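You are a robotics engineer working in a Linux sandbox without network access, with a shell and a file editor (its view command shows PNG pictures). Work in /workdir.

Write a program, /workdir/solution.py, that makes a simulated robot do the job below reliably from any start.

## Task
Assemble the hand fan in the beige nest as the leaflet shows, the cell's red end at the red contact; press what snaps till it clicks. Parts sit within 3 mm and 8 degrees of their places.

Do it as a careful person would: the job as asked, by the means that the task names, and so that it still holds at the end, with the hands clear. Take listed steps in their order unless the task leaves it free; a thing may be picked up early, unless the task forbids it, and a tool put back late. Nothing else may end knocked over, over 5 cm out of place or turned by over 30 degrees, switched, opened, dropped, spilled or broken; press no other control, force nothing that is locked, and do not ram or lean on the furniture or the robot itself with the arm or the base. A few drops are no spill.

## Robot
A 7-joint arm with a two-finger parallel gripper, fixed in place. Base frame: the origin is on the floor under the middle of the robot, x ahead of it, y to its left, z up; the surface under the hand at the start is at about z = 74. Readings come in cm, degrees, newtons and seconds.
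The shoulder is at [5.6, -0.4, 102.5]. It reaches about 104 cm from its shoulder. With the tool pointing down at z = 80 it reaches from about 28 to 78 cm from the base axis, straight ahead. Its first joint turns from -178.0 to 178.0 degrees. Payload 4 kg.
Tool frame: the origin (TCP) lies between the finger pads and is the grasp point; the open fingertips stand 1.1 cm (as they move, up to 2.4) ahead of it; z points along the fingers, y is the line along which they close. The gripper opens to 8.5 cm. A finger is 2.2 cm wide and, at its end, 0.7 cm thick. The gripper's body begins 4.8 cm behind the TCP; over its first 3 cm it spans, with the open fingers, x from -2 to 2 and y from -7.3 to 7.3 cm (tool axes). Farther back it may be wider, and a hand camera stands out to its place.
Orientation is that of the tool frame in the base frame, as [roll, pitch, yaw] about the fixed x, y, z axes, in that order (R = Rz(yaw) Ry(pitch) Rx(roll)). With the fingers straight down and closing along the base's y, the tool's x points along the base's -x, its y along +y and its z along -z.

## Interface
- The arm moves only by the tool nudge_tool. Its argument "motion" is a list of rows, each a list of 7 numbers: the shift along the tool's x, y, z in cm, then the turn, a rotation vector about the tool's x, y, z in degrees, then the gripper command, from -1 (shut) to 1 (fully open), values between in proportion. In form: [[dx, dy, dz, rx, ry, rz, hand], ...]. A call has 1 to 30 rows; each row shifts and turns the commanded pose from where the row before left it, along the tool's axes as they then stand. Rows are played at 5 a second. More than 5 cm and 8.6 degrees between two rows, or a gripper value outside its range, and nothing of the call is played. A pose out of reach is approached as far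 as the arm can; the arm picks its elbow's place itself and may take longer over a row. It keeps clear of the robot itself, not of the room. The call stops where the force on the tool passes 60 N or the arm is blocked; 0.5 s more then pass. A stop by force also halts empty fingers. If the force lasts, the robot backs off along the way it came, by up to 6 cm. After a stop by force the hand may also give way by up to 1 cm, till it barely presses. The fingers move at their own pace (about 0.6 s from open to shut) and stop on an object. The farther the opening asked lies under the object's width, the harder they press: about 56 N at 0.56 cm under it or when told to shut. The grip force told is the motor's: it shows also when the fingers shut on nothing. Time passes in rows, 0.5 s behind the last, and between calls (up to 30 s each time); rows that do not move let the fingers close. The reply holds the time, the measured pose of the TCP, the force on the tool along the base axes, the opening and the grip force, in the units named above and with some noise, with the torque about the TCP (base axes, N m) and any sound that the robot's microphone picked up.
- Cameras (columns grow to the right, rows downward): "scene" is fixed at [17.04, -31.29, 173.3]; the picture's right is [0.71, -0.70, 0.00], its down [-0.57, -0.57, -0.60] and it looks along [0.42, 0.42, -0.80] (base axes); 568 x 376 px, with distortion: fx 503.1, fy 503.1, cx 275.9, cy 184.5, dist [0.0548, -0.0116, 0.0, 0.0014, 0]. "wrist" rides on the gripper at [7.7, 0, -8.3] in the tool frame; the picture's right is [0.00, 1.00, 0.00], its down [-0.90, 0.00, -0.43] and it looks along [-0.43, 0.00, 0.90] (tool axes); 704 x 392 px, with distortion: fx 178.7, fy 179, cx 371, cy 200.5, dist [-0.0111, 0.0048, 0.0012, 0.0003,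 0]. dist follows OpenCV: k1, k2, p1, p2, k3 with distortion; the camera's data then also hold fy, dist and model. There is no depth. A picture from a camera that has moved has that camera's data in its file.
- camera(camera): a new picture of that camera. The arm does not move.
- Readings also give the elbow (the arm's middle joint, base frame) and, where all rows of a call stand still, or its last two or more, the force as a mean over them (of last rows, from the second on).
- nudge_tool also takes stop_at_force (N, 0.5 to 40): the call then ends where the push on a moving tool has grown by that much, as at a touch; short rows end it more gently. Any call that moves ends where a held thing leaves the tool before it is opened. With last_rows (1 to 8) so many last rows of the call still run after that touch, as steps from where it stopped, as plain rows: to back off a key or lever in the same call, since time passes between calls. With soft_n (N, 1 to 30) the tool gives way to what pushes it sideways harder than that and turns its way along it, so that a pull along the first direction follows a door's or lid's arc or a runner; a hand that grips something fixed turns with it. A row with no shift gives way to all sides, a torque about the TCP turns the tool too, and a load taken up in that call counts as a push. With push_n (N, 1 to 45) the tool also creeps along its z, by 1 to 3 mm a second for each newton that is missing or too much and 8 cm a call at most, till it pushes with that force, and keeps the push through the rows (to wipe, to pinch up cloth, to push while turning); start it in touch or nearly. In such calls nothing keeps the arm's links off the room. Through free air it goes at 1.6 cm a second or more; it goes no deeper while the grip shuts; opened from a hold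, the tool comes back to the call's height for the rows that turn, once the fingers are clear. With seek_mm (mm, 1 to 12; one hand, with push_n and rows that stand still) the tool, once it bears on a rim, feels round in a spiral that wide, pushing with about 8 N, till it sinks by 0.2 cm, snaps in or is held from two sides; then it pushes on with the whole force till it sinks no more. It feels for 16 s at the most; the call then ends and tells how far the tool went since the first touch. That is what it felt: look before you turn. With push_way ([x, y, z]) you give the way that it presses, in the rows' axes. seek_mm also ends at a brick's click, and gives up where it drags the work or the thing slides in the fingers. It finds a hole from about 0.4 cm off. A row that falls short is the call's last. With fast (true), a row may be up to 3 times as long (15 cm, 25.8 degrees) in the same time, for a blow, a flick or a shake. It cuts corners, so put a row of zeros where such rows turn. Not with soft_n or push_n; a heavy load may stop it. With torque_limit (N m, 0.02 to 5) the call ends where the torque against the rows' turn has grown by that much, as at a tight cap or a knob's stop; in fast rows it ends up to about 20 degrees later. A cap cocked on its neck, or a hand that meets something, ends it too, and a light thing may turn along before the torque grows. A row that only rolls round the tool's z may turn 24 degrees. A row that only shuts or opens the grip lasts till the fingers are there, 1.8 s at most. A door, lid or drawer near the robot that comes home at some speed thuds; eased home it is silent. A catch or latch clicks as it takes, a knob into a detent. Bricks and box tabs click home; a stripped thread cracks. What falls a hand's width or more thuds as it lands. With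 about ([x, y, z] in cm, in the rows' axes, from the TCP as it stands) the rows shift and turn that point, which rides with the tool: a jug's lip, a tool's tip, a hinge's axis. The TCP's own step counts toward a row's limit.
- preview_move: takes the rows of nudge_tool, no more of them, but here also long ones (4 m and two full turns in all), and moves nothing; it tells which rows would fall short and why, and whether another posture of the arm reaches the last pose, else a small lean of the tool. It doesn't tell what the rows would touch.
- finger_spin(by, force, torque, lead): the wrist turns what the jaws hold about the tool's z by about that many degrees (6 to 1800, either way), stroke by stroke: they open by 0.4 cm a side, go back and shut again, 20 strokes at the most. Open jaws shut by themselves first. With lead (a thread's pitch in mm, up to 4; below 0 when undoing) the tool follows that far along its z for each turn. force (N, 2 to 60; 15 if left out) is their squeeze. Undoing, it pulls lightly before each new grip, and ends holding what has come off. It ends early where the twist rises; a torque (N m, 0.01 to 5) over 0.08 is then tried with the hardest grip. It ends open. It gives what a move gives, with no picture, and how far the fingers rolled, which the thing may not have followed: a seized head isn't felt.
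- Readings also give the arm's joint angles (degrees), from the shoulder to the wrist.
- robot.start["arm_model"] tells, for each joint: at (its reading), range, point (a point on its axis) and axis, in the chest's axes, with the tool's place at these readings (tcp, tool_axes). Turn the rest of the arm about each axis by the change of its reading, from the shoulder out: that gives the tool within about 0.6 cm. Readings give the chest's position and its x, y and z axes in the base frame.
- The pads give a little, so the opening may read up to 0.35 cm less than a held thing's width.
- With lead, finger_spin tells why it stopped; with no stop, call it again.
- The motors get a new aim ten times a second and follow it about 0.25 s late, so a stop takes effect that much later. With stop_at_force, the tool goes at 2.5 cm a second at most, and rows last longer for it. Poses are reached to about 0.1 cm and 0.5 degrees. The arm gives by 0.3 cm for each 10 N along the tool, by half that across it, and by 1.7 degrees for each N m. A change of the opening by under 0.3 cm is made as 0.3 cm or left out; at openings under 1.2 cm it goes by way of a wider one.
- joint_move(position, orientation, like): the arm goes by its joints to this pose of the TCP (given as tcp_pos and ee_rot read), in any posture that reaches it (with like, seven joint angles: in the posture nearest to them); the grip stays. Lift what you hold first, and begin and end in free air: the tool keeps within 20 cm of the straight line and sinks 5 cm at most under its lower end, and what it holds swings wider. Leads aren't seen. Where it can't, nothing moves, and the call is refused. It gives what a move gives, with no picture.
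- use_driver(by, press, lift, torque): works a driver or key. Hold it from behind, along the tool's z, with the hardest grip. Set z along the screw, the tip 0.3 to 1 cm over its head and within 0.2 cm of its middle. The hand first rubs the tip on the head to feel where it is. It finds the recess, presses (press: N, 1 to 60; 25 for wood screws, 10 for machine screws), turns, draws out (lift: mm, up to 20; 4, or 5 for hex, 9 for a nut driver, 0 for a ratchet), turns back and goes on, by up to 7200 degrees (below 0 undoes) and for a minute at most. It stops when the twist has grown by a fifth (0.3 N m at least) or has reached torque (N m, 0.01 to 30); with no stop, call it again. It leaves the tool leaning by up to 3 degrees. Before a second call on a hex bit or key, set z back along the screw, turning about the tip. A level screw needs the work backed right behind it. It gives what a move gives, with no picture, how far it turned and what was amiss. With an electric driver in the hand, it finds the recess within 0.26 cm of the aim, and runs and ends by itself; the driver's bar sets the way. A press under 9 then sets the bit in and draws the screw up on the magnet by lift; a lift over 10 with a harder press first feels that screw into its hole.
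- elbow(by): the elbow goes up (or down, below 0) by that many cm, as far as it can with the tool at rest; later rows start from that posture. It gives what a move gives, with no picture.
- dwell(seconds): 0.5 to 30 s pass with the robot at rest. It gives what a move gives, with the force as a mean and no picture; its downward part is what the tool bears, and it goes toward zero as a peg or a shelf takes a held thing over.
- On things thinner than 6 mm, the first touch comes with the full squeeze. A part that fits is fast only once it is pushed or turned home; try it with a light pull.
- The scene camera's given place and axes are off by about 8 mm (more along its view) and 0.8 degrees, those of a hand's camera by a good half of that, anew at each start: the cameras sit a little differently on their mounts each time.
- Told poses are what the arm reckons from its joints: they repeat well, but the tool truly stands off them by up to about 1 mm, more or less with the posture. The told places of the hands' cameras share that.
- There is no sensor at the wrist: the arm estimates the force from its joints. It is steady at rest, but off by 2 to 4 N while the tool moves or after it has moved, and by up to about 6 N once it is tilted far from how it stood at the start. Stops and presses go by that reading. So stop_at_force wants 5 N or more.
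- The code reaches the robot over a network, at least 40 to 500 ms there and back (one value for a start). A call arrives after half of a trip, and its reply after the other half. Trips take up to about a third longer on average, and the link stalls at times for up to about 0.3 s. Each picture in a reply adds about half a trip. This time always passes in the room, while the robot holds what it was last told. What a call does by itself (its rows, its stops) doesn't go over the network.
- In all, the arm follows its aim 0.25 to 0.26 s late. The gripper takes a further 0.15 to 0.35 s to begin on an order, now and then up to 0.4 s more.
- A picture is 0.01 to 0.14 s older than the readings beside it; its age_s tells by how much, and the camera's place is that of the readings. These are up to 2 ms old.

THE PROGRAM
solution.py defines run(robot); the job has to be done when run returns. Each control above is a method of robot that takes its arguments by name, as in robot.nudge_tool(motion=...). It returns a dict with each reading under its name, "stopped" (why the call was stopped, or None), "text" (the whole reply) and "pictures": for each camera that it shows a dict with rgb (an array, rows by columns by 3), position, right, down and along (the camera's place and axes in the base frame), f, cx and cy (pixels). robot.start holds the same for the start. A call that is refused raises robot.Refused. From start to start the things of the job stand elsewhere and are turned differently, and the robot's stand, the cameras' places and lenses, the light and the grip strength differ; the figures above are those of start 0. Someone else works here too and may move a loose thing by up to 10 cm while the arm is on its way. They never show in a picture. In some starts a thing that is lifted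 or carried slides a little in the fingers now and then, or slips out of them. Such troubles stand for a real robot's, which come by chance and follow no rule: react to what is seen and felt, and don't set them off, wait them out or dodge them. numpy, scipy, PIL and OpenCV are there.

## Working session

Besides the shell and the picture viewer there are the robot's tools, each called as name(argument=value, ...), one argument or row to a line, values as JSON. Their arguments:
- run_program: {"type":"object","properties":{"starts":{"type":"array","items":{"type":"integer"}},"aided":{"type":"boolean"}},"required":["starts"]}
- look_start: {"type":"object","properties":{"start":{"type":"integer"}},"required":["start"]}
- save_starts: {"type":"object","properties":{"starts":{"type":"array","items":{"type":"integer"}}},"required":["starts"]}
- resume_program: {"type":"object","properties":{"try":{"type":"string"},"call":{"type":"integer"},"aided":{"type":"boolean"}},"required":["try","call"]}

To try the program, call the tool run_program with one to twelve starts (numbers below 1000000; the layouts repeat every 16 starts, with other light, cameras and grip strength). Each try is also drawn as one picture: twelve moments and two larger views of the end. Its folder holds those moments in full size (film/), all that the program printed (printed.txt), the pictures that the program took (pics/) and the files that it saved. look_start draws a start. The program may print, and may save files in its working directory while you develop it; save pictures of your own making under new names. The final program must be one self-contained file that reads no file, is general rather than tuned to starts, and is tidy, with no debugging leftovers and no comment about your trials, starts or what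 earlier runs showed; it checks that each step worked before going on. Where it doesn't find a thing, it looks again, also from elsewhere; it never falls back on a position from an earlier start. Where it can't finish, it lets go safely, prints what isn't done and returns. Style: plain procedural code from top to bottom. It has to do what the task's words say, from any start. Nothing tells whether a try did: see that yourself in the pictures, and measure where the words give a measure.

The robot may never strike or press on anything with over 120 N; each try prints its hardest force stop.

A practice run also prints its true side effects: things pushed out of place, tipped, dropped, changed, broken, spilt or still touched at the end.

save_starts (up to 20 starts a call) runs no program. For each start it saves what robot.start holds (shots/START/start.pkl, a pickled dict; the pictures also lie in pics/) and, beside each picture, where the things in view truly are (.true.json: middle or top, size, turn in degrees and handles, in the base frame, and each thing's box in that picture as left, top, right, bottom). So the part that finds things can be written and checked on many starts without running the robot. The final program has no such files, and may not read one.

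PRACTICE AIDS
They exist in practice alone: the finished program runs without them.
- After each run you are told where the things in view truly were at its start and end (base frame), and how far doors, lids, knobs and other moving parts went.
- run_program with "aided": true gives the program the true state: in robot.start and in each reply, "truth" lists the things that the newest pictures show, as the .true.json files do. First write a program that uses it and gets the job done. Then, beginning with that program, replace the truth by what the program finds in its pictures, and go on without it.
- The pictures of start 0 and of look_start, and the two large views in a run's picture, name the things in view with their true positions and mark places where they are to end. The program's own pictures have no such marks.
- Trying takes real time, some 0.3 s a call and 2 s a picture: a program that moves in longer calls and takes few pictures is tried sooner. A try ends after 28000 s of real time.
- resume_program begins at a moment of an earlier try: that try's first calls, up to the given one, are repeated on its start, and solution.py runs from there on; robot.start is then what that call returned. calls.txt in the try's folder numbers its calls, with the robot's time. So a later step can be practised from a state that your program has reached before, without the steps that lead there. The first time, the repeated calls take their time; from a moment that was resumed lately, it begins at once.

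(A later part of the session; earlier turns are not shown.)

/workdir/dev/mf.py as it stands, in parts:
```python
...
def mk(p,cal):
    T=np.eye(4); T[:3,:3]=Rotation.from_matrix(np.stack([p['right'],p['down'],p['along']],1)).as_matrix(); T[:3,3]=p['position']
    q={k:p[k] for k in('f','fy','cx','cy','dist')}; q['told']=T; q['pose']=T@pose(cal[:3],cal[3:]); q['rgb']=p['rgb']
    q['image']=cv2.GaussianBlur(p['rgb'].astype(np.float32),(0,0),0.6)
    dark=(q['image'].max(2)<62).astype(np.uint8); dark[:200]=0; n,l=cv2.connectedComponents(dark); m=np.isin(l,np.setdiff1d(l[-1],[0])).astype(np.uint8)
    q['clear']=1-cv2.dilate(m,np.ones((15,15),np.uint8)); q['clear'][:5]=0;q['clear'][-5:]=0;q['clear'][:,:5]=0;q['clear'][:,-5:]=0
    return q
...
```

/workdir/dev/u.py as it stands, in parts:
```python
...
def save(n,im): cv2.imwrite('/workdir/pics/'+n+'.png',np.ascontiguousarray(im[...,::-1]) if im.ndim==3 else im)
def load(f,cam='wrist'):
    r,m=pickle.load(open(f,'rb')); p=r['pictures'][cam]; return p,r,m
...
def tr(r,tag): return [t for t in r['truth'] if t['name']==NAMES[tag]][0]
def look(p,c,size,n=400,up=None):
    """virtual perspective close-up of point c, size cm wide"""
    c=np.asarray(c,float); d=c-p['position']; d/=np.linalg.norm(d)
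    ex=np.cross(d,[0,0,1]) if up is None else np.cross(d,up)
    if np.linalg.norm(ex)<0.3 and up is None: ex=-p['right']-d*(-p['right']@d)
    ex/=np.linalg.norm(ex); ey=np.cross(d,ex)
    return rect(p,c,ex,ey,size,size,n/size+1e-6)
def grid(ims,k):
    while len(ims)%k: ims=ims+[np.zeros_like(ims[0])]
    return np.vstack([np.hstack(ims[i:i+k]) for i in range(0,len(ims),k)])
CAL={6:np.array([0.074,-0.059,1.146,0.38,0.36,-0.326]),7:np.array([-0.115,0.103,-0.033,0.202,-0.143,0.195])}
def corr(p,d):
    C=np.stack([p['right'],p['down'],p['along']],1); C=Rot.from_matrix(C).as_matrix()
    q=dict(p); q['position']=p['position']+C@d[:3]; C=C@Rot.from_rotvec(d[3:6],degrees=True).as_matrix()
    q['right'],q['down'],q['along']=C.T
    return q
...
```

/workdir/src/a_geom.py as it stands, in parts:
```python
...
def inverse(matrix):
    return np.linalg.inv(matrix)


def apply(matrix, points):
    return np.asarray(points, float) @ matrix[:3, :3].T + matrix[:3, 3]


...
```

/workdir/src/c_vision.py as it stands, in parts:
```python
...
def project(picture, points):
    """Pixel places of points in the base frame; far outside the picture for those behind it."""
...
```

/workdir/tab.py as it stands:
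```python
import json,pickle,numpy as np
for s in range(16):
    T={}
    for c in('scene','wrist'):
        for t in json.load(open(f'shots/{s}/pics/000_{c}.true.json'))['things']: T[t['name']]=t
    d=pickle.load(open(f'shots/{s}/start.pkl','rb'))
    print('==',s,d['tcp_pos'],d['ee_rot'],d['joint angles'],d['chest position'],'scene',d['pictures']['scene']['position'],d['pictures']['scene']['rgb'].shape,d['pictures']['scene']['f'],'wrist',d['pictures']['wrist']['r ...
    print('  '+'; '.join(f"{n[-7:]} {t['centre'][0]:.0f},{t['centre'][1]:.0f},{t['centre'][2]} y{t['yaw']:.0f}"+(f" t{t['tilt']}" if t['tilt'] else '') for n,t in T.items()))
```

View /workdir/start0/pics/000_scene.png

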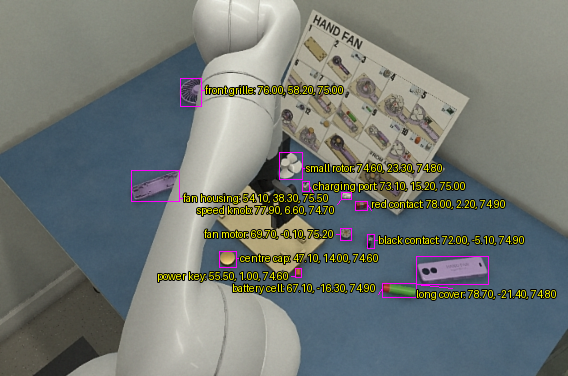

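View /workdir/pics/t.png

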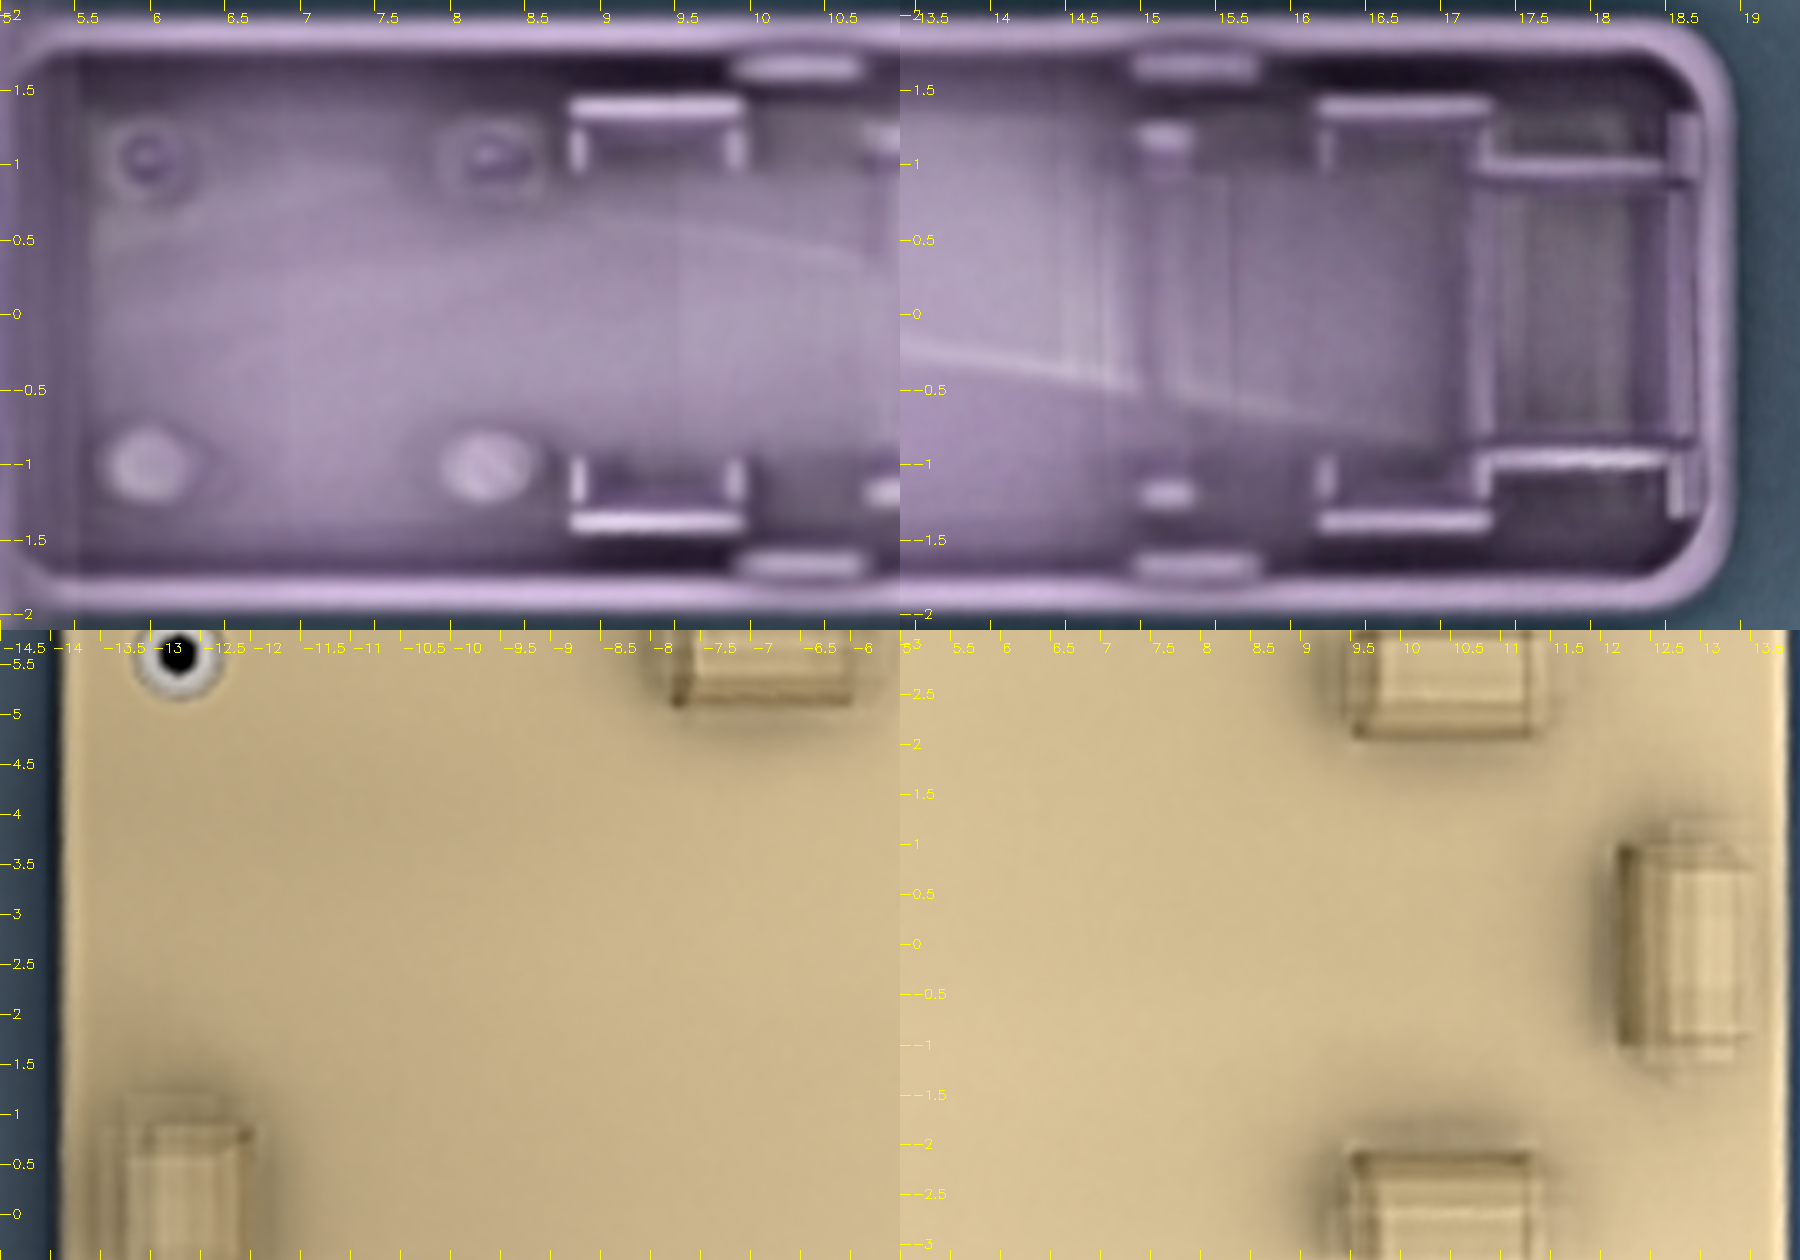

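```bash
cd /workdir && python3 tab.py | head -60; cat dev/m1.py dev/m2.py dev/m3.py; ls runs/007_start6 runs/008_start7 runs/004_start1; cat shots/0/pics/*wrist.true.json | head -60
```

```text
== 0 [45.93, 2.33, 108.98] [-180.0, 0.0, 179.9] [-45.3, 37.0, -90.3, 83.1, 37.2, 95.6, 139.1] [-0.01, 0.0, 102.46] scene [ 17.04 -31.29 173.3 ] (376, 568, 3) 503.1 wrist (392, 704, 3) 178.7 371.0 200.5
  housing 54,38,75.5 y161; t board 40,-7,74.9 y159; contact 78,2,74.9 y-122; contact 72,-5,74.9 y113; ry cell 67,-16,74.9 y-55; ng port 73,15,75.0 y93; n motor 70,-0,75.2 y57; l rotor 75,23,74.8 y-70;  grille 76,58,75.0 y-169; tre cap 47,14,74.6 y163; g cover 79,-21,74.8 y-37; ed knob 78,7,74.7 y117 t90; wer key 56,1,74.6 y-135 t90
== 1 [50.82, -19.33, 101.4] [-180.0, 0.0, 180.0] [0.9, 28.8, 39.9, 79.9, -18.4, 77.8, -140.7] [-0.01, 0.02, 102.48] scene [ 29.23 -86.49 138.63] (376, 568, 3) 399.6 wrist (392, 704, 3) 178.7 371.0 200.5
  housing 39,23,75.5 y139; t board 74,-29,74.9 y167; contact 72,-8,74.9 y37; contact 68,-22,74.9 y112; ry cell 70,-37,74.9 y90; ng port 59,-40,75.0 y50; n motor 70,25,75.2 y29; l rotor 65,13,74.8 y162;  grille 81,32,75.0 y-56; tre cap 64,-29,74.6 y-139; g cover 43,-31,74.8 y114; ed knob 50,-48,74.7 y92 t90; wer key 55,-23,74.6 y-118 t90; leaflet 86,-3,87.3 y-90
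== 2 [45.76, 29.37, 102.2] [179.9, 0.0, 180.0] [28.0, 27.3, -13.6, 76.0, 6.3, 77.3, 138.5] [0.01, 0.01, 102.47] scene [ 21.49 -48.75 169.04] (376, 568, 3) 452.3 wrist (392, 704, 3) 178.7 371.0 200.5
  housing 48,38,75.5 y-129; t board 66,-42,74.9 y-132; contact 71,2,74.9 y-5; contact 57,-15,74.9 y-35; ry cell 65,-15,74.9 y119; ng port 62,-35,75.0 y147; n motor 66,6,75.2 y-58; l rotor 69,22,74.8 y-102;  grille 82,37,75.0 y-52; tre cap 56,21,74.6 y45; g cover 48,-29,74.8 y-80; ed knob 72,-2,74.7 y-159 t90; wer key 59,-46,74.6 y-75 t90
== 3 [54.11, -5.64, 98.8] [-180.0, 0.1, -180.0] [18.3, 29.6, 40.3, 84.1, -19.5, 73.4, -156.1] [0.02, 0.01, 102.49] scene [ 24.6   14.74 188.06] (376, 568, 3) 496.5 wrist (392, 704, 3) 178.7 371.0 200.5
  housing 49,53,75.5 y63; t board 69,12,74.9 y2; contact 56,-5,74.9 y7; contact 68,2,74.9 y72; ry cell 52,-18,74.9 y-139; ng port 58,-25,75.0 y66; n motor 44,20,75.2 y-38; l rotor 62,29,74.8 y-32;  grille 71,55,75.0 y48; tre cap 66,-3,74.6 y-173; g cover 70,-21,74.8 y102; ed knob 64,-32,74.7 y1 t90; wer key 46,-18,74.6 y29 t90; leaflet 87,12,87.3 y-89
== 4 [34.69, 38.52, 101.76] [179.9, 0.1, -180.0] [57.1, 24.6, 6.1, 80.2, -2.6, 75.2, 129.1] [-0.0, -0.01, 102.49] scene [ 18.31 -66.16 151.87] (376, 568, 3) 409.0 wrist (392, 704, 3) 178.7 371.0 200.5
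  housing 41,26,75.5 y6; t board 52,-34,74.9 y-124; contact 63,2,74.9 y-29; contact 66,-7,74.9 y48; ry cell 74,-34,74.9 y-143; ng port 58,-11,75.0 y159; n motor 66,40,75.2 y60; l rotor 66,30,74.8 y97;  grille 77,52,75.0 y-19; tre cap 66,12,74.6 y-82; g cover 54,-18,74.8 y0; ed knob 43,-8,74.7 y93 t90; wer key 45,-32,74.6 y133 t90
== 5 [48.14, -11.43, 104.78] [-180.0, 0.1, 179.9] [11.3, 19.7, 38.1, 85.6, -12.3, 78.7, -152.6] [0.01, -0.01, 102.48] scene [ 36.19 -59.76 152.29] (376, 568, 3) 394.7 wrist (392, 704, 3) 178.7 371.0 200.5
  housing 65,42,75.5 y-89; t board 58,-32,74.9 y39; contact 72,-4,74.9 y-59; contact 73,-16,74.9 y1; ry cell 64,-10,74.9 y-165; ng port 82,-17,75.0 y-49; n motor 50,10,75.2 y-80; l rotor 50,40,74.8 y156;  grille 81,49,75.0 y129; tre cap 74,24,74.6 y69; g cover 52,-13,74.8 y70; ed knob 44,-22,74.7 y-15 t90; wer key 46,1,74.6 y-88 t90
== 6 [52.5, 13.89, 108.32] [180.0, -0.1, -180.0] [-7.6, 29.9, -44.0, 67.7, 20.2, 89.9, 147.7] [0.02, 0.0, 102.5] scene [ 22.64 -62.47 153.93] (376, 568, 3) 411.5 wrist (392, 704, 3) 178.7 371.0 200.5
  housing 38,24,75.5 y128; t board 44,-36,74.9 y112; contact 63,-10,74.9 y88; contact 65,-5,74.9 y113; ry cell 72,-18,74.9 y-21; ng port 51,-23,75.0 y-38; n motor 60,40,75.2 y38; l rotor 63,25,74.8 y43;  grille 71,53,75.0 y-19; tre cap 53,-12,74.6 y-85; g cover 41,-3,74.8 y-60; ed knob 44,-14,74.7 y-25 t90; wer key 41,-24,74.6 y107 t90; leaflet 87,6,87.3 y-90
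== 7 [45.39, 7.34, 106.13] [-180.0, 0.0, -180.0] [-33.5, 24.2, -65.0, 87.6, 22.0, 82.2, 147.5] [0.01, -0.0, 102.49] scene [  5.2  -53.6  170.89] (376, 568, 3) 503.1 wrist (392, 704, 3) 178.7 371.0 200.5
  housing 40,8,75.5 y-140; t board 77,-49,74.9 y-116; contact 64,-11,74.9 y-99; contact 71,-35,74.9 y89; ry cell 67,-22,74.9 y43; ng port 48,-32,75.0 y138; n motor 70,2,75.2 y-103; l rotor 68,16,74.8 y-117;  grille 59,31,75.0 y-104; tre cap 70,-5,74.6 y108; g cover 64,-36,74.8 y-107; ed knob 39,-11,74.7 y-130 t90; wer key 41,-23,74.6 y99 t90
== 8 [51.2, 17.66, 101.14] [180.0, 0.0, 180.0] [-0.6, 30.1, -36.3, 78.8, 17.8, 76.8, 144.0] [-0.0, -0.01, 102.49] scene [ 20.1  -59.71 142.03] (376, 568, 3) 467.4 wrist (392, 704, 3) 178.7 371.0 200.5
  housing 61,40,75.5 y97; t board 41,-7,74.9 y176; contact 76,-1,74.9 y-176; contact 77,-6,74.9 y-80; ry cell 72,-25,74.9 y103; ng port 70,-16,75.0 y-53; n motor 48,0,75.2 y-71; l rotor 87,34,74.8 y42;  grille 76,51,75.0 y162; tre cap 54,-8,74.6 y72; g cover 51,-24,74.8 y-142; ed knob 66,-22,74.7 y-143 t90; wer key 82,-29,74.6 y109 t90
== 9 [49.39, -9.73, 98.36] [-180.0, -0.1, 179.9] [17.2, 25.3, 44.2, 92.4, -18.5, 69.9, -149.3] [-0.0, -0.01, 102.47] scene [ 10.94 -55.69 137.93] (376, 568, 3) 402.8 wrist (392, 704, 3) 178.7 371.0 200.5
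  housing 40,14,75.5 y-79; t board 80,-21,74.9 y74; contact 63,8,74.9 y-115; contact 61,-7,74.9 y14; ry cell 44,-4,74.9 y-136; ng port 56,-25,75.0 y-77; n motor 55,49,75.2 y-1; l rotor 57,38,74.8 y-57;  grille 85,46,75.0 y-56; tre cap 44,41,74.6 y-9; g cover 39,-18,74.8 y-160; ed knob 61,-23,74.7 y-147 t90; wer key 48,-9,74.6 y-168 t90; leaflet 84,4,87.3 y-85
== 10 [41.72, -23.16, 109.08] [180.0, 0.1, 180.0] [-13.1, 16.0, 27.7, 80.7, -7.4, 85.0, -139.5] [0.0, 0.0, 102.47] scene [ 17.1  -54.68 159.02] (376, 568, 3) 379.6 wrist (392, 704, 3) 178.7 371.0 200.5
  housing 43,29,75.5 y84; t board 70,-35,74.9 y172; contact 72,-12,74.9 y-45; contact 63,-12,74.9 y-148; ry cell 59,-42,74.9 y95; ng port 40,-20,75.0 y41; n motor 63,-31,75.2 y73; l rotor 56,13,74.8 y-80;  grille 88,16,75.0 y-82; tre cap 71,16,74.6 y-31; g cover 43,-38,74.8 y-67; ed knob 68,-28,74.7 y-115 t90; wer key 68,-3,74.6 y12 t90
== 11 [41.88, 18.41, 104.97] [-180.0, 0.0, -180.0] [0.2, 16.8, -35.9, 89.4, 10.0, 77.0, 142.8] [-0.0, 0.02, 102.48] scene [ 10.24 -41.19 136.4 ] (376, 568, 3) 503.1 wrist (392, 704, 3) 178.7 371.0 200.5
  housing 56,48,75.5 y76; t board 70,-12,74.9 y-177; contact 74,10,74.9 y-7; contact 69,4,74.9 y-32; ry cell 46,4,74.9 y-78; ng port 53,-9,75.0 y77; n motor 67,52,75.2 y-11; l rotor 70,40,74.8 y-76;  grille 80,59,75.0 y28; tre cap 44,18,74.6 y143; g cover 56,-2,74.8 y6; ed knob 79,1,74.7 y-65 t90; wer key 74,-5,74.6 y-48 t90
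== 12 [48.75, -24.02, 105.04] [179.9, 0.0, 180.0] [-8.8, 27.1, 34.6, 74.0, -15.1, 83.5, -137.9] [0.0, -0.0, 102.49] scene [ 27.66   3.16 189.66] (376, 568, 3) 478.9 wrist (392, 704, 3) 178.7 371.0 200.5
  housing 40,32,75.5 y35; t board 62,-6,74.9 y-178; contact 67,-2,74.9 y-48; contact 70,-2,74.9 y-121; ry cell 64,-14,74.9 y91; ng port 80,-28,75.0 y-74; n motor 64,4,75.2 y-31; l rotor 64,31,74.8 y-76;  grille 66,47,75.0 y-121; tre cap 71,15,74.6 y11; g cover 41,-10,74.8 y139; ed knob 51,-8,74.7 y-22 t90; wer key 62,13,74.6 y131 t90
== 13 [41.81, 13.72, 108.03] [-180.0, 0.0, 180.0] [-21.6, 17.5, -57.1, 87.7, 14.7, 82.8, 143.9] [-0.0, 0.0, 102.49] scene [ -5.8  -64.02 148.13] (376, 568, 3) 503.1 wrist (392, 704, 3) 178.7 371.0 200.5
  housing 43,28,75.5 y-72; t board 62,-52,74.9 y157; contact 77,-10,74.9 y-28; contact 69,-15,74.9 y103; ry cell 65,-29,74.9 y120; ng port 74,-27,75.0 y-84; n motor 67,-10,75.2 y29; l rotor 65,16,74.8 y143;  grille 72,41,75.0 y-142; tre cap 74,-21,74.6 y-57; g cover 47,-21,74.8 y-88; ed knob 45,-10,74.7 y90 t90; wer key 58,-44,74.6 y42 t90
== 14 [27.69, 36.68, 104.27] [-179.9, 0.0, 180.0] [58.8, 16.8, -0.5, 87.1, 0.2, 76.2, 120.7] [-0.01, -0.01, 102.48] scene [ 27.62 -53.17 153.05] (376, 568, 3) 403.6 wrist (392, 704, 3) 178.7 371.0 200.5
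  housing 42,42,75.5 y143; t board 74,-3,74.9 y-170; contact 71,4,74.9 y40; contact 75,8,74.9 y101; ry cell 64,-10,74.9 y-79; ng port 44,-21,75.0 y97; n motor 43,27,75.2 y11; l rotor 62,36,74.8 y-179;  grille 80,44,75.0 y-52; tre cap 71,15,74.6 y-174; g cover 47,1,74.8 y-85; ed knob 69,-16,74.7 y98 t90; wer key 58,-27,74.6 y-165 t90
== 15 [44.13, -25.52, 99.52] [-180.0, -0.1, 179.9] [-18.2, 23.5, 23.1, 87.7, -9.6, 70.8, -137.3] [0.01, 0.03, 102.49] scene [ 27.42 -98.81 107.16] (376, 568, 3) 503.1 wrist (392, 704, 3) 178.7 371.0 200.5
  housing 40,31,75.5 y-126; t board 66,10,74.9 y102; contact 62,-6,74.9 y-144; contact 61,-18,74.9 y-94; ry cell 41,-16,74.9 y132; ng port 64,2,75.0 y165; n motor 78,44,75.2 y-93; l rotor 68,19,74.8 y25;  grille 69,35,75.0 y-83; tre cap 43,-3,74.6 y-61; g cover 63,-45,74.8 y6; ed knob 56,-30,74.7 y45 t90; wer key 56,-24,74.6 y-139 t90
from mf import *
ims=[]
def go(build,par,sets,fixed=(),slack=(1,1,.1,0,0,10),pick=(0,4,5)):
    par=dims(build,par,sets,fixed,slack)
    for k in pick: ims.append(show(sets[0][1][k%len(sets[0][1])],build(**par),sets[0][0],320))
g=lambda tag,**k:getset('007_start6',tag,CAL[6],**k)
def contact(t,w,h,s):
    return model(block(rectangle(t,w),0,h)+line((-t/2,s/2,h),(t/2,s/2,h))+line((-t/2,-s/2,h),(t/2,-s/2,h))+sum([line((i*t/2,j*s/2,0.4),(i*t/2,j*s/2,h)) for i in(-1,1) for j in(-1,1)],[]))
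go(contact,dict(t=.7,w=2.4,h=1.9,s=.8),[g('red'),g('blk'),getset('007_start7','red',CAL[7])][:2])
def port(t,w,h,t2,w2,h2): return model(block(rectangle(t,w),0,h)+block(rectangle(t2,w2),h,h2,False))
go(port,dict(t=1,w=1.6,h=1.5,t2=.3,w2=.85,h2=2.1),[g('prt')])
def motor(r,h,r2,h2,r3,h3): return model(cylinder(r,0,h)+cylinder(r2,h,h2,foot=False)+cylinder(r3,h2,h3,foot=False))
go(motor,dict(r=1.2,h=1.3,r2=.38,h2=1.42,r3=.15,h3=2.3),[g('mot')],slack=(1,1,.1,0,0,0))
def board(l,w,t,ax,aw,ah,bx,bw,bh,r,h,hx1,hx2,hy,hr):
    return model(block(rectangle(l,w),0,t)+block(rectangle(aw,aw,ax),t,ah)+block(rectangle(bw,bw,bx),t,bh)+cylinder(r,ah,h,ax,foot=False)+cylinder(r,bh,h,bx,foot=False)+loop(circle(hr,hx1,hy),t)+loop(circle(hr,hx2,hy),t))
go(board,dict(l=3.2,w=2.9,t=.15,ax=-.8,aw=1.15,ah=.85,bx=.95,bw=1.15,bh=.85,r=.18,h=1.8,hx1=-1.15,hx2=1.15,hy=1.05,hr=.23),[g('brd')])
def cyl(r,h): return model(cylinder(r,0,h))
go(cyl,dict(r=1.65,h=1.15),[g('cap')],slack=(1,1,.1,0,0,0))
go(cyl,dict(r=.7,h=2),[g('knb')],slack=(1,1,1,0,0,10))
go(cyl,dict(r=.6,h=1.6),[g('key')],slack=(1,1,1,0,0,10))
def cover(l,w,h,c,x1,r1,x2,r2,x3,l3,w3,e):
    o=rectangle(l,w,corner=c)
    return model(solid(o,0,h-e)+loop(rectangle(l-2*e,w-2*e,corner=c),h-e)+loop(o,0)+loop(circle(r1,x1),h)+loop(circle(r2,x2),h)+loop(rectangle(l3,w3,x3),h))
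go(cover,dict(l=13.9,w=4,h=1.7,c=.6,x1=-5.65,r1=.85,x2=-3.9,r2=.75,x3=6,l3=.45,w3=1,e=.05),[g('cov'),getset('008_start7','cov',CAL[7])],fixed=('c',),pick=(0,5,14))

from mf import *
ims=[]
def go(build,par,sets,fixed=(),slack=(1,1,.1,0,0,10),pick=(0,4,5),**k):
    par=dims(build,par,sets,fixed,slack,**k)
    for k in pick: ims.append(show(sets[0][1][k%len(sets[0][1])],build(**par),sets[0][0],480))
    return par
g=lambda tag,**k:getset('008_start7',tag,CAL[7],**k)
def grille(R,H,Ri,r,h,h0): return model(wall(circle(R),0.3,0,H)+loop(circle(R),H,.3)+loop(circle(R),0,.3)+[('flank',(0,0,R,0,H))]+cylinder(r,h0,h,foot=False))
go(grille,dict(R=5,H=1.25,Ri=4.7,r=1.2,h=2.1,h0=1.3),[g('gri')],fixed=('Ri','h0'),slack=(1,1,.1,0,0,0),pick=(0,5))
B=np.array([(0.38,1.3),(0.42,1.9),(0.34,2.44),(0.04,3.04),(-0.4,3.48),(0.04,3.8),(0.64,3.86),(1.54,3.54),(2.34,2.88),(2.7,2.14),(2.44,1.34),(1.84,0.64),(1.24,0.34)])*1.03
def rotor(r,h,**b):
    P=np.array([[b[f'x{i}'],b[f'y{i}'],b[f'z{i}']] for i in range(len(B))]); it=solid(circle(r),0,h)+loop(circle(r),h)+[('flank',(0,0,r,1.1,h))]
    for k in range(5):
        Q=apply(flat(0,0,0,72*k),P)
        for a,c in zip(Q,Q[1:]): it+=line(a,c,0.25)
    return model(it)
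par=dict(r=1.12,h=1.65)
for i,(x,y) in enumerate(B): par.update({f'x{i}':x,f'y{i}':y,f'z{i}':0.4+0.7*i/12})
sets=[g('rot'),getset('007_start6','rot',CAL[6])]
for st in sets: st[0]=search(rotor(**par),[st[0]@flat(0,0,0,a) for a in range(0,72,3)],st[1][0],0.3,0.1)[0]
for _ in range(2): par=dims(rotor,par,sets,verbose=False)
par=go(rotor,par,sets,pick=(0,4,5))
print(np.array([[par[f'x{i}'],par[f'y{i}'],par[f'z{i}']] for i in range(len(B))]).round(2).tolist())
def cell(r,l,b): return model(cylinder(r,-l/2,l/2)+loop(circle(r),b))
st=g('cel'); st[0]=st[0]@pose((0,0,.9),(0,-90,0))
go(cell,dict(r=.9,l=6.5,b=2.0),[st],pick=(0,4))
def housing(R,H,x1,w,h,c,rc,hc,ri,xb,wb):
    o=rectangle(x1-5,w,(x1+5)/2,corner=c)
    return model(wall(circle(R),0.25,0,H)+loop(circle(R),H,.3)+loop(circle(R),0,.3)+[('flank',(0,0,R,0,H))]+solid(o,0,h)+loop(o,h,.3)+loop(o,0.1,.3)+loop(circle(rc),hc)+loop(circle(ri),hc)+solid(rectangle(xb-4.6,wb,(xb+4.6)/2),0,H)+line((xb,-wb/2,H),(xb,wb/2,H)))
go(housing,dict(R=5,H=2.7,x1=19,w=4,h=.9,c=.6,rc=1.45,hc=.7,ri=1.25,xb=5.05,wb=4),[getset('007_start6','hou',CAL[6],dx=-7),getset('007_start7','hou',CAL[7],dx=-7,skip=('hou3','hou2_6','hou2_7'))],fixed=('c',),pick=(0,5,13,20,29))
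def nest(l,w,h): return model(block(rectangle(l,w),0,h))
st=getset('007_start7','nest',CAL[7]); st[0]=flat(53.71,-9.06,74,-90)
s6=getset('007_start6','nest',CAL[6]); s6[0]=flat(53.68,6.16,74,-90)
go(nest,dict(l=27.6,w=13.4,h=1.2),[st,s6],pick=())
save('t',grid(ims,4))
from mf import *
def stack(pics,place,c,w,h,ppc,sig=5):
    gx,gy=np.meshgrid((np.arange(int(w*ppc))+.5)/ppc-w/2+c[0],c[1]+h/2-(np.arange(int(h*ppc))+.5)/ppc)
    X=apply(place,np.dstack([gx,gy,gx*0+c[2]])); acc=0;W=0
    for p in pics:
        uv=project(p,X); d=X-p['pose'][:3,3]
        wt=np.exp(-(np.hypot(d[...,0],d[...,1])/sig)**2)*sample(cv2.blur(p['clear'].astype(np.float32),(9,9)),uv)**4
        acc=acc+sample(p['rgb'],uv,cv2.INTER_CUBIC)*wt[...,None]; W=W+wt
    im=acc/(W[...,None]+1e-12); im=im+1.2*(im-cv2.GaussianBlur(im,(0,0),ppc*.1))
    return u.ticks(np.clip(im,0,255).astype(np.uint8),c[0]-w/2,c[1]+h/2,ppc,0.5)
if __name__=='__main__':
  st=getset('007_start6','hou',CAL[6]); H=flat(41.883,18.968,74.07,127.71)
  ims=[stack(st[1],H,(8,0,1.1),6,4.2,150,7),stack(st[1],H,(16.4,0,1.1),6,4.2,150,7)]
  st=getset('007_start7','nest',CAL[7]); N=flat(53.705,-9.063,75.2,-90.02)
  ims+=[stack(st[1],N,(-10,2.7,0.0),9,6.3,100,9),stack(st[1],N,(9.5,0,0.0),9,6.3,100,9)]
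  save('t',grid(ims,2))
  # fingers
  MOUNT=np.eye(4); MOUNT[:3,:3]=Rotation.from_euler('xyz',(-25.49,0,90),degrees=True).as_matrix(); MOUNT[:3,3]=(7.67,0,-8.38)
  for w in (8.5,6,4,2.4,1.5,0.7):
    p,r,m=load(f'/workdir/runs/008_start7/fin{w}.pkl'); q=mk(p,CAL[7]); q['clear'][:]=1; T=q['told']@inverse(MOUNT)
    def fing(w,z,t,x):
        it=[]
        for s in(-1,1): it+=line((x,s*w/2,z),(x,s*(w/2+t),z),.1)+line((x,s*w/2,z),(-.6,s*w/2,z))+line((-x,s*w/2,z-.8),(-x,s*w/2,z-3))+line((x,s*(w/2+t),z),(x,s*(w/2+t),z-.5),.1)
        return model(it)
    print(m['gripper_width'],end=' '); dims(fing,dict(w=m['gripper_width'],z=2.4-1.3*(w/8.5)**2,t=.7,x=1.1),[[T,[q]]],fixed=('x',),slack=(1e-4,0,0,0,0,0),view=1e-4)
runs/004_start1:
calls.txt
film
film.png
l00.pkl
l01.pkl
l02.pkl
l03.pkl
l04.pkl
l10.pkl
l11.pkl
l12.pkl
l13.pkl
l14.pkl
l20.pkl
l21.pkl
l22.pkl
l23.pkl
l24.pkl
pics
printed.txt
solution.py

runs/007_start6:
blk0_0.pkl
blk0_2.pkl
blk0_3.pkl
blk0_4.pkl
blk0_5.pkl
blk0_6.pkl
brd0_0.pkl
brd0_1.pkl
brd0_2.pkl
brd0_3.pkl
brd0_4.pkl
brd0_5.pkl
brd0_6.pkl
brd0_7.pkl
calls.txt
cap0_0.pkl
cap0_1.pkl
cap0_2.pkl
cap0_3.pkl
cap0_4.pkl
cap0_5.pkl
cap0_6.pkl
cap0_7.pkl
cel0_0.pkl
cel0_1.pkl
cel0_6.pkl
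cov0_0.pkl
cov0_1.pkl
cov0_2.pkl
cov0_3.pkl
cov0_4.pkl
cov0_5.pkl
cov0_6.pkl
cov0_7.pkl
cov1_0.pkl
cov1_1.pkl
cov1_2.pkl
cov1_3.pkl
cov1_4.pkl
cov1_5.pkl
cov1_6.pkl
cov1_7.pkl
film
film.png
hou0_0.pkl
hou0_1.pkl
hou0_2.pkl
hou0_3.pkl
hou0_4.pkl
hou0_5.pkl
hou0_6.pkl
hou0_7.pkl
hou1_0.pkl
hou1_1.pkl
hou1_2.pkl
hou1_3.pkl
hou1_4.pkl
hou1_5.pkl
hou1_6.pkl
hou1_7.pkl
hou2_0.pkl
hou2_1.pkl
hou2_2.pkl
hou2_3.pkl
hou2_4.pkl
hou2_5.pkl
hou2_6.pkl
hou2_7.pkl
hou3_0.pkl
hou3_1.pkl
hou3_2.pkl
hou3_3.pkl
hou3_4.pkl
hou3_5.pkl
hou3_6.pkl
hou3_7.pkl
key0_0.pkl
key0_1.pkl
key0_2.pkl
key0_3.pkl
key0_4.pkl
key0_5.pkl
key0_6.pkl
key0_7.pkl
knb0_0.pkl
knb0_1.pkl
knb0_2.pkl
knb0_3.pkl
knb0_4.pkl
knb0_5.pkl
knb0_6.pkl
knb0_7.pkl
mot0_0.pkl
mot0_1.pkl
mot0_3.pkl
mot0_5.pkl
mot0_6.pkl
mot0_7.pkl
nest0.pkl
nest0_0.pkl
nest0_1.pkl
nest0_2.pkl
nest0_3.pkl
nest1.pkl
nest1_0.pkl
nest1_1.pkl
nest1_2.pkl
nest1_3.pkl
nest2.pkl
nest3.pkl
nest4.pkl
nest5.pkl
nest6.pkl
nest7.pkl
pics
printed.txt
prt0_0.pkl
prt0_1.pkl
prt0_2.pkl
prt0_3.pkl
prt0_4.pkl
prt0_5.pkl
prt0_6.pkl
prt0_7.pkl
red0_0.pkl
red0_1.pkl
red0_2.pkl
red0_3.pkl
red0_4.pkl
red0_5.pkl
red0_6.pkl
red0_7.pkl
rot0_0.pkl
rot0_1.pkl
rot0_2.pkl
rot0_3.pkl
rot0_5.pkl
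rot0_6.pkl
rot0_7.pkl
solution.py

runs/008_start7:
calls.txt
cel0_0.pkl
cel0_1.pkl
cel0_2.pkl
cel0_3.pkl
cel0_5.pkl
cel0_6.pkl
cov0_0.pkl
cov0_1.pkl
cov0_2.pkl
cov0_6.pkl
cov0_7.pkl
film
film.png
fin0.7.pkl
fin0.pkl
fin1.5.pkl
fin2.4.pkl
fin4.pkl
fin6.pkl
fin8.5.pkl
gri0_0.pkl
gri0_1.pkl
gri0_11.pkl
gri0_2.pkl
gri0_3.pkl
gri0_4.pkl
gri0_5.pkl
gri0_6.pkl
gri0_7.pkl
gri0_8.pkl
pics
printed.txt
rot0_0.pkl
rot0_1.pkl
rot0_11.pkl
rot0_2.pkl
rot0_4.pkl
rot0_7.pkl
rot0_8.pkl
solution.py
{"time_s": 0.0, "things": [{"name": "fan housing", "centre": [54.1, 38.3, 75.5], "size": [24.0, 10.0, 3.0], "yaw": 161.0, "tilt": 0, "foot_top_z": [74.0, 77.0], "box": [474, 134, 550, 226]}, {"name": "circuit board", "centre": [40.1, -7.4, 74.9], "size": [3.2, 2.9, 1.8], "yaw": 159.0, "tilt": 0, "foot_top_z": [74.0, 75.8], "box": [319, 117, 334, 136]}, {"name": "red contact", "centre": [78.0, 2.2, 74.9], "size": [0.7, 2.4, 1.9], "yaw": -122.0, "tilt": 0, "foot_top_z": [74.0, 75.9], "box": [368, 252, 374, 262]}, {"name": "black contact", "centre": [72.0, -5.1, 74.9], "size": [0.7, 2.4, 1.9], "yaw": 113.0, "tilt": 0, "foot_top_z": [74.0, 75.9], "box": [343, 237, 349, 247]}, {"name": "battery cell", "centre": [67.1, -16.3, 74.9], "size": [6.5, 1.8, 1.8], "yaw": -55.0, "tilt": 0, "foot_top_z": [74.0, 75.8], "box": [295, 221, 316, 234]}, {"name": "charging port", "centre": [73.1, 15.2, 75.0], "size": [1.0, 1.6, 2.1], "yaw": 93.0, "tilt": 0, "foot_top_z": [74.0, 76.1], "box": [411, 241, 416, 248]}, {"name": "fan motor", "centre": [69.7, -0.1, 75.2], "size": [2.4, 2.4, 2.3], "yaw": 57.0, "tilt": 0, "foot_top_z": [74.0, 76.3], "box": [358, 231, 367, 240]}, {"name": "small rotor", "centre": [74.6, 23.3, 74.8], "size": [8.0, 7.9, 1.7], "yaw": -70.0, "tilt": 0, "foot_top_z": [74.0, 75.7], "box": [426, 236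, 449, 254]}, {"name": "front grille", "centre": [76.0, 58.2, 75.0], "size": [10.0, 10.0, 2.1], "yaw": -169.0, "tilt": 0, "foot_top_z": [74.0, 76.1], "box": [532, 236, 570, 263]}, {"name": "centre cap", "centre": [47.1, 14.0, 74.6], "size": [3.3, 3.3, 1.2], "yaw": 163.0, "tilt": 0, "foot_top_z": [74.0, 75.1], "box": [411, 150, 426, 165]}, {"name": "long cover", "centre": [78.7, -21.4, 74.8], "size": [13.9, 4.0, 1.7], "yaw": -37.0, "tilt": 0, "foot_top_z": [74.0, 75.7], "box": [307, 244, 312, 253]}, {"name": "speed knob", "centre": [77.9, 6.6, 74.7], "size": [1.4, 1.4, 2.0], "yaw": 117.0, "tilt": 90, "foot_top_z": [74.0, 75.4], "box": [381, 253, 389, 260]}, {"name": "power key", "centre": [55.5, 1.0, 74.6], "size": [1.2, 1.2, 1.6], "yaw": -135.0, "tilt": 90, "foot_top_z": [74.0, 75.2], "box": [362, 186, 368, 194]}]}
```

```bash
cd /workdir && cat > dev/v1.py <<'EOF'
from mf import *
ims=[]
for tag,sz in (('hou',14),('mot',4),('rot',10),('brd',5),('prt',4),('red',4),('blk',4),('cel',8),('cov',15),('key',3),('knb',3),('cap',5)):
    L=sorted(glob.glob(f'/workdir/runs/007_start6/{tag}*.pkl'))
    for f in (L[0],L[-2]):
        p,r,m=load(f); t=tr(r,tag); ims.append(u.look(u.corr(p,CAL[6]),t['centre'],sz,260))
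save('t',grid(ims,6))
EOF
cd dev && python3 v1.py; ls /workdir/runs/004_start1/pics | head; ls /workdir/runs/005_start1
```

```text
000_scene.json
000_scene.png
000_wrist.json
000_wrist.png
004_wrist.json
004_wrist.png
006_wrist.json
006_wrist.png
008_wrist.json
008_wrist.png
calls.txt
film
film.png
pics
printed.txt
solution.py
```

View /workdir/pics/t.png

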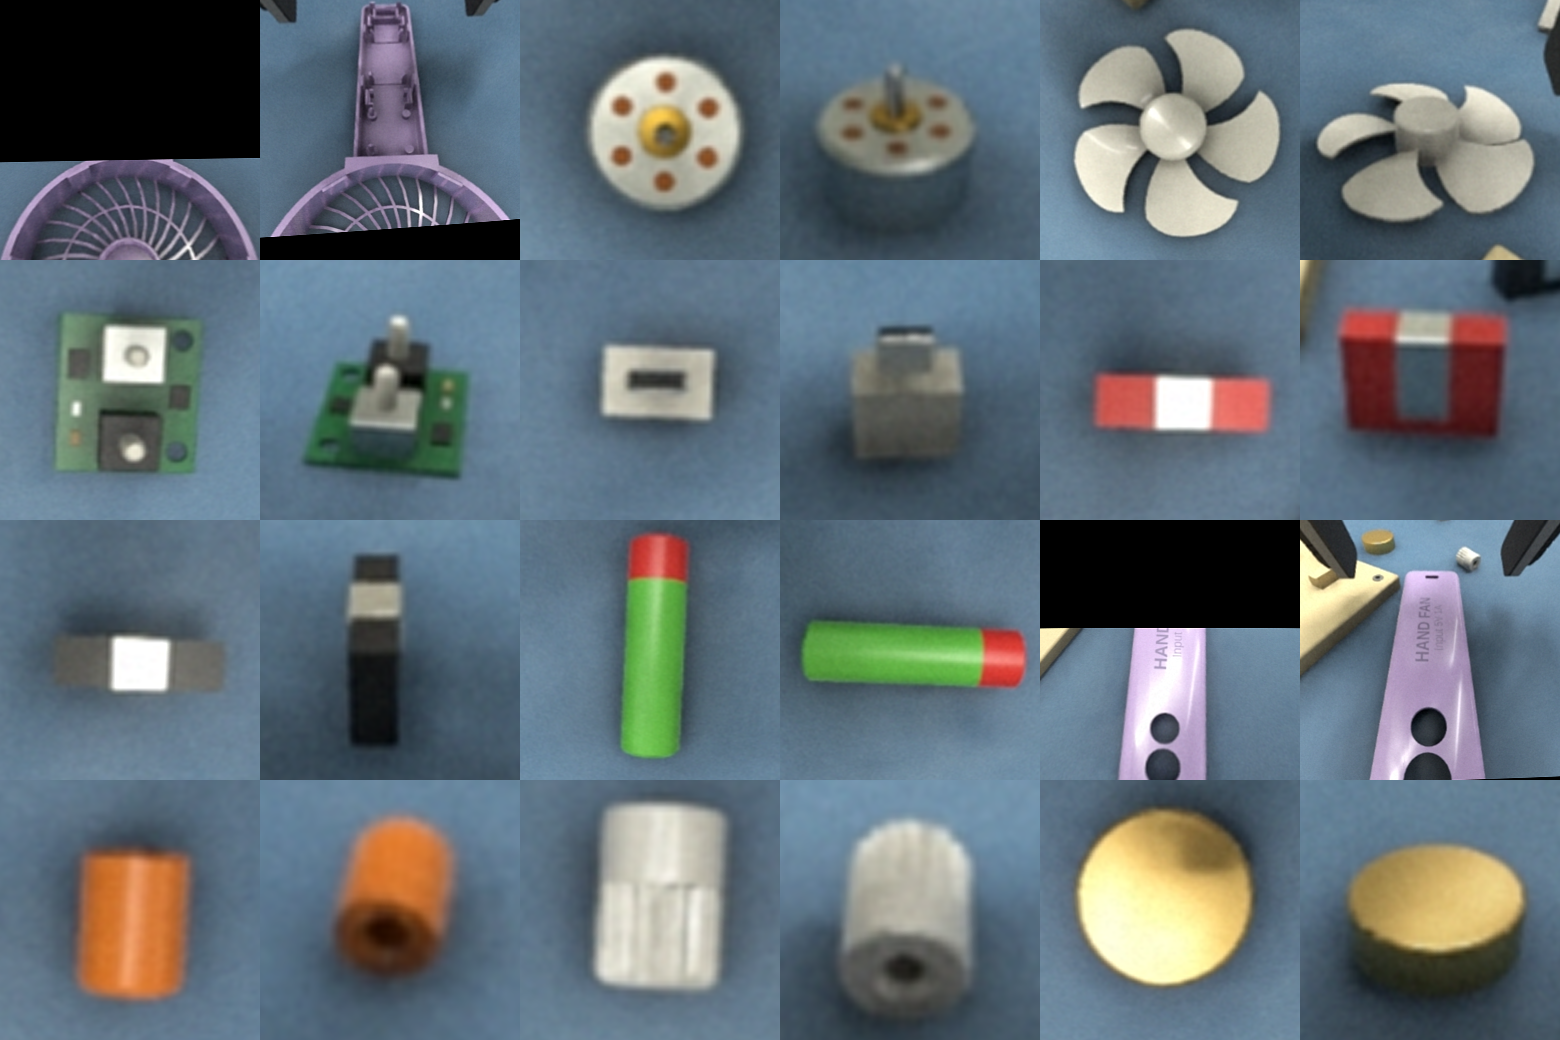

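```bash
cd /workdir/dev && cat > v2.py <<'EOF'
from mf import *
MOUNT=np.eye(4); MOUNT[:3,:3]=Rotation.from_euler('xyz',(-25.49,0,90),degrees=True).as_matrix(); MOUNT[:3,3]=(7.67,0,-8.38)
def tip(w): return 2.4-1.35*(w/8.5)**2.2
ims=[]
for w in (8.5,6,4,2.4,1.5,0.7):
    p,r,m=load(f'/workdir/runs/008_start7/fin{w}.pkl'); q=mk(p,CAL[7]); T=q['told']@inverse(MOUNT); w=m['gripper_width']
    im=cv2.resize((255*(p['rgb']/255)**0.6).astype(np.uint8),None,fx=2,fy=2,interpolation=cv2.INTER_CUBIC)
    for s in(-1,1):
        for (x,y0,y1,z0,z1) in ((1.1,0,.7,-3.8,0),(1.4,0.,2.0,-6.5,-3.4)):
            P=np.array([(i*x,s*(w/2+y),tip(w)+z) for i in(-1,1) for y in(y0,y1) for z in(z0,z1)])
            px=project(q,apply(T,P)); h=cv2.convexHull(((px+.5)*2-.5).astype(np.int32)); cv2.polylines(im,[h],True,(0,255,0),1)
    ims.append(im[360:,300:1200])
save('t',grid(ims,2))
EOF
python3 v2.py
```

```text
(no output)
```

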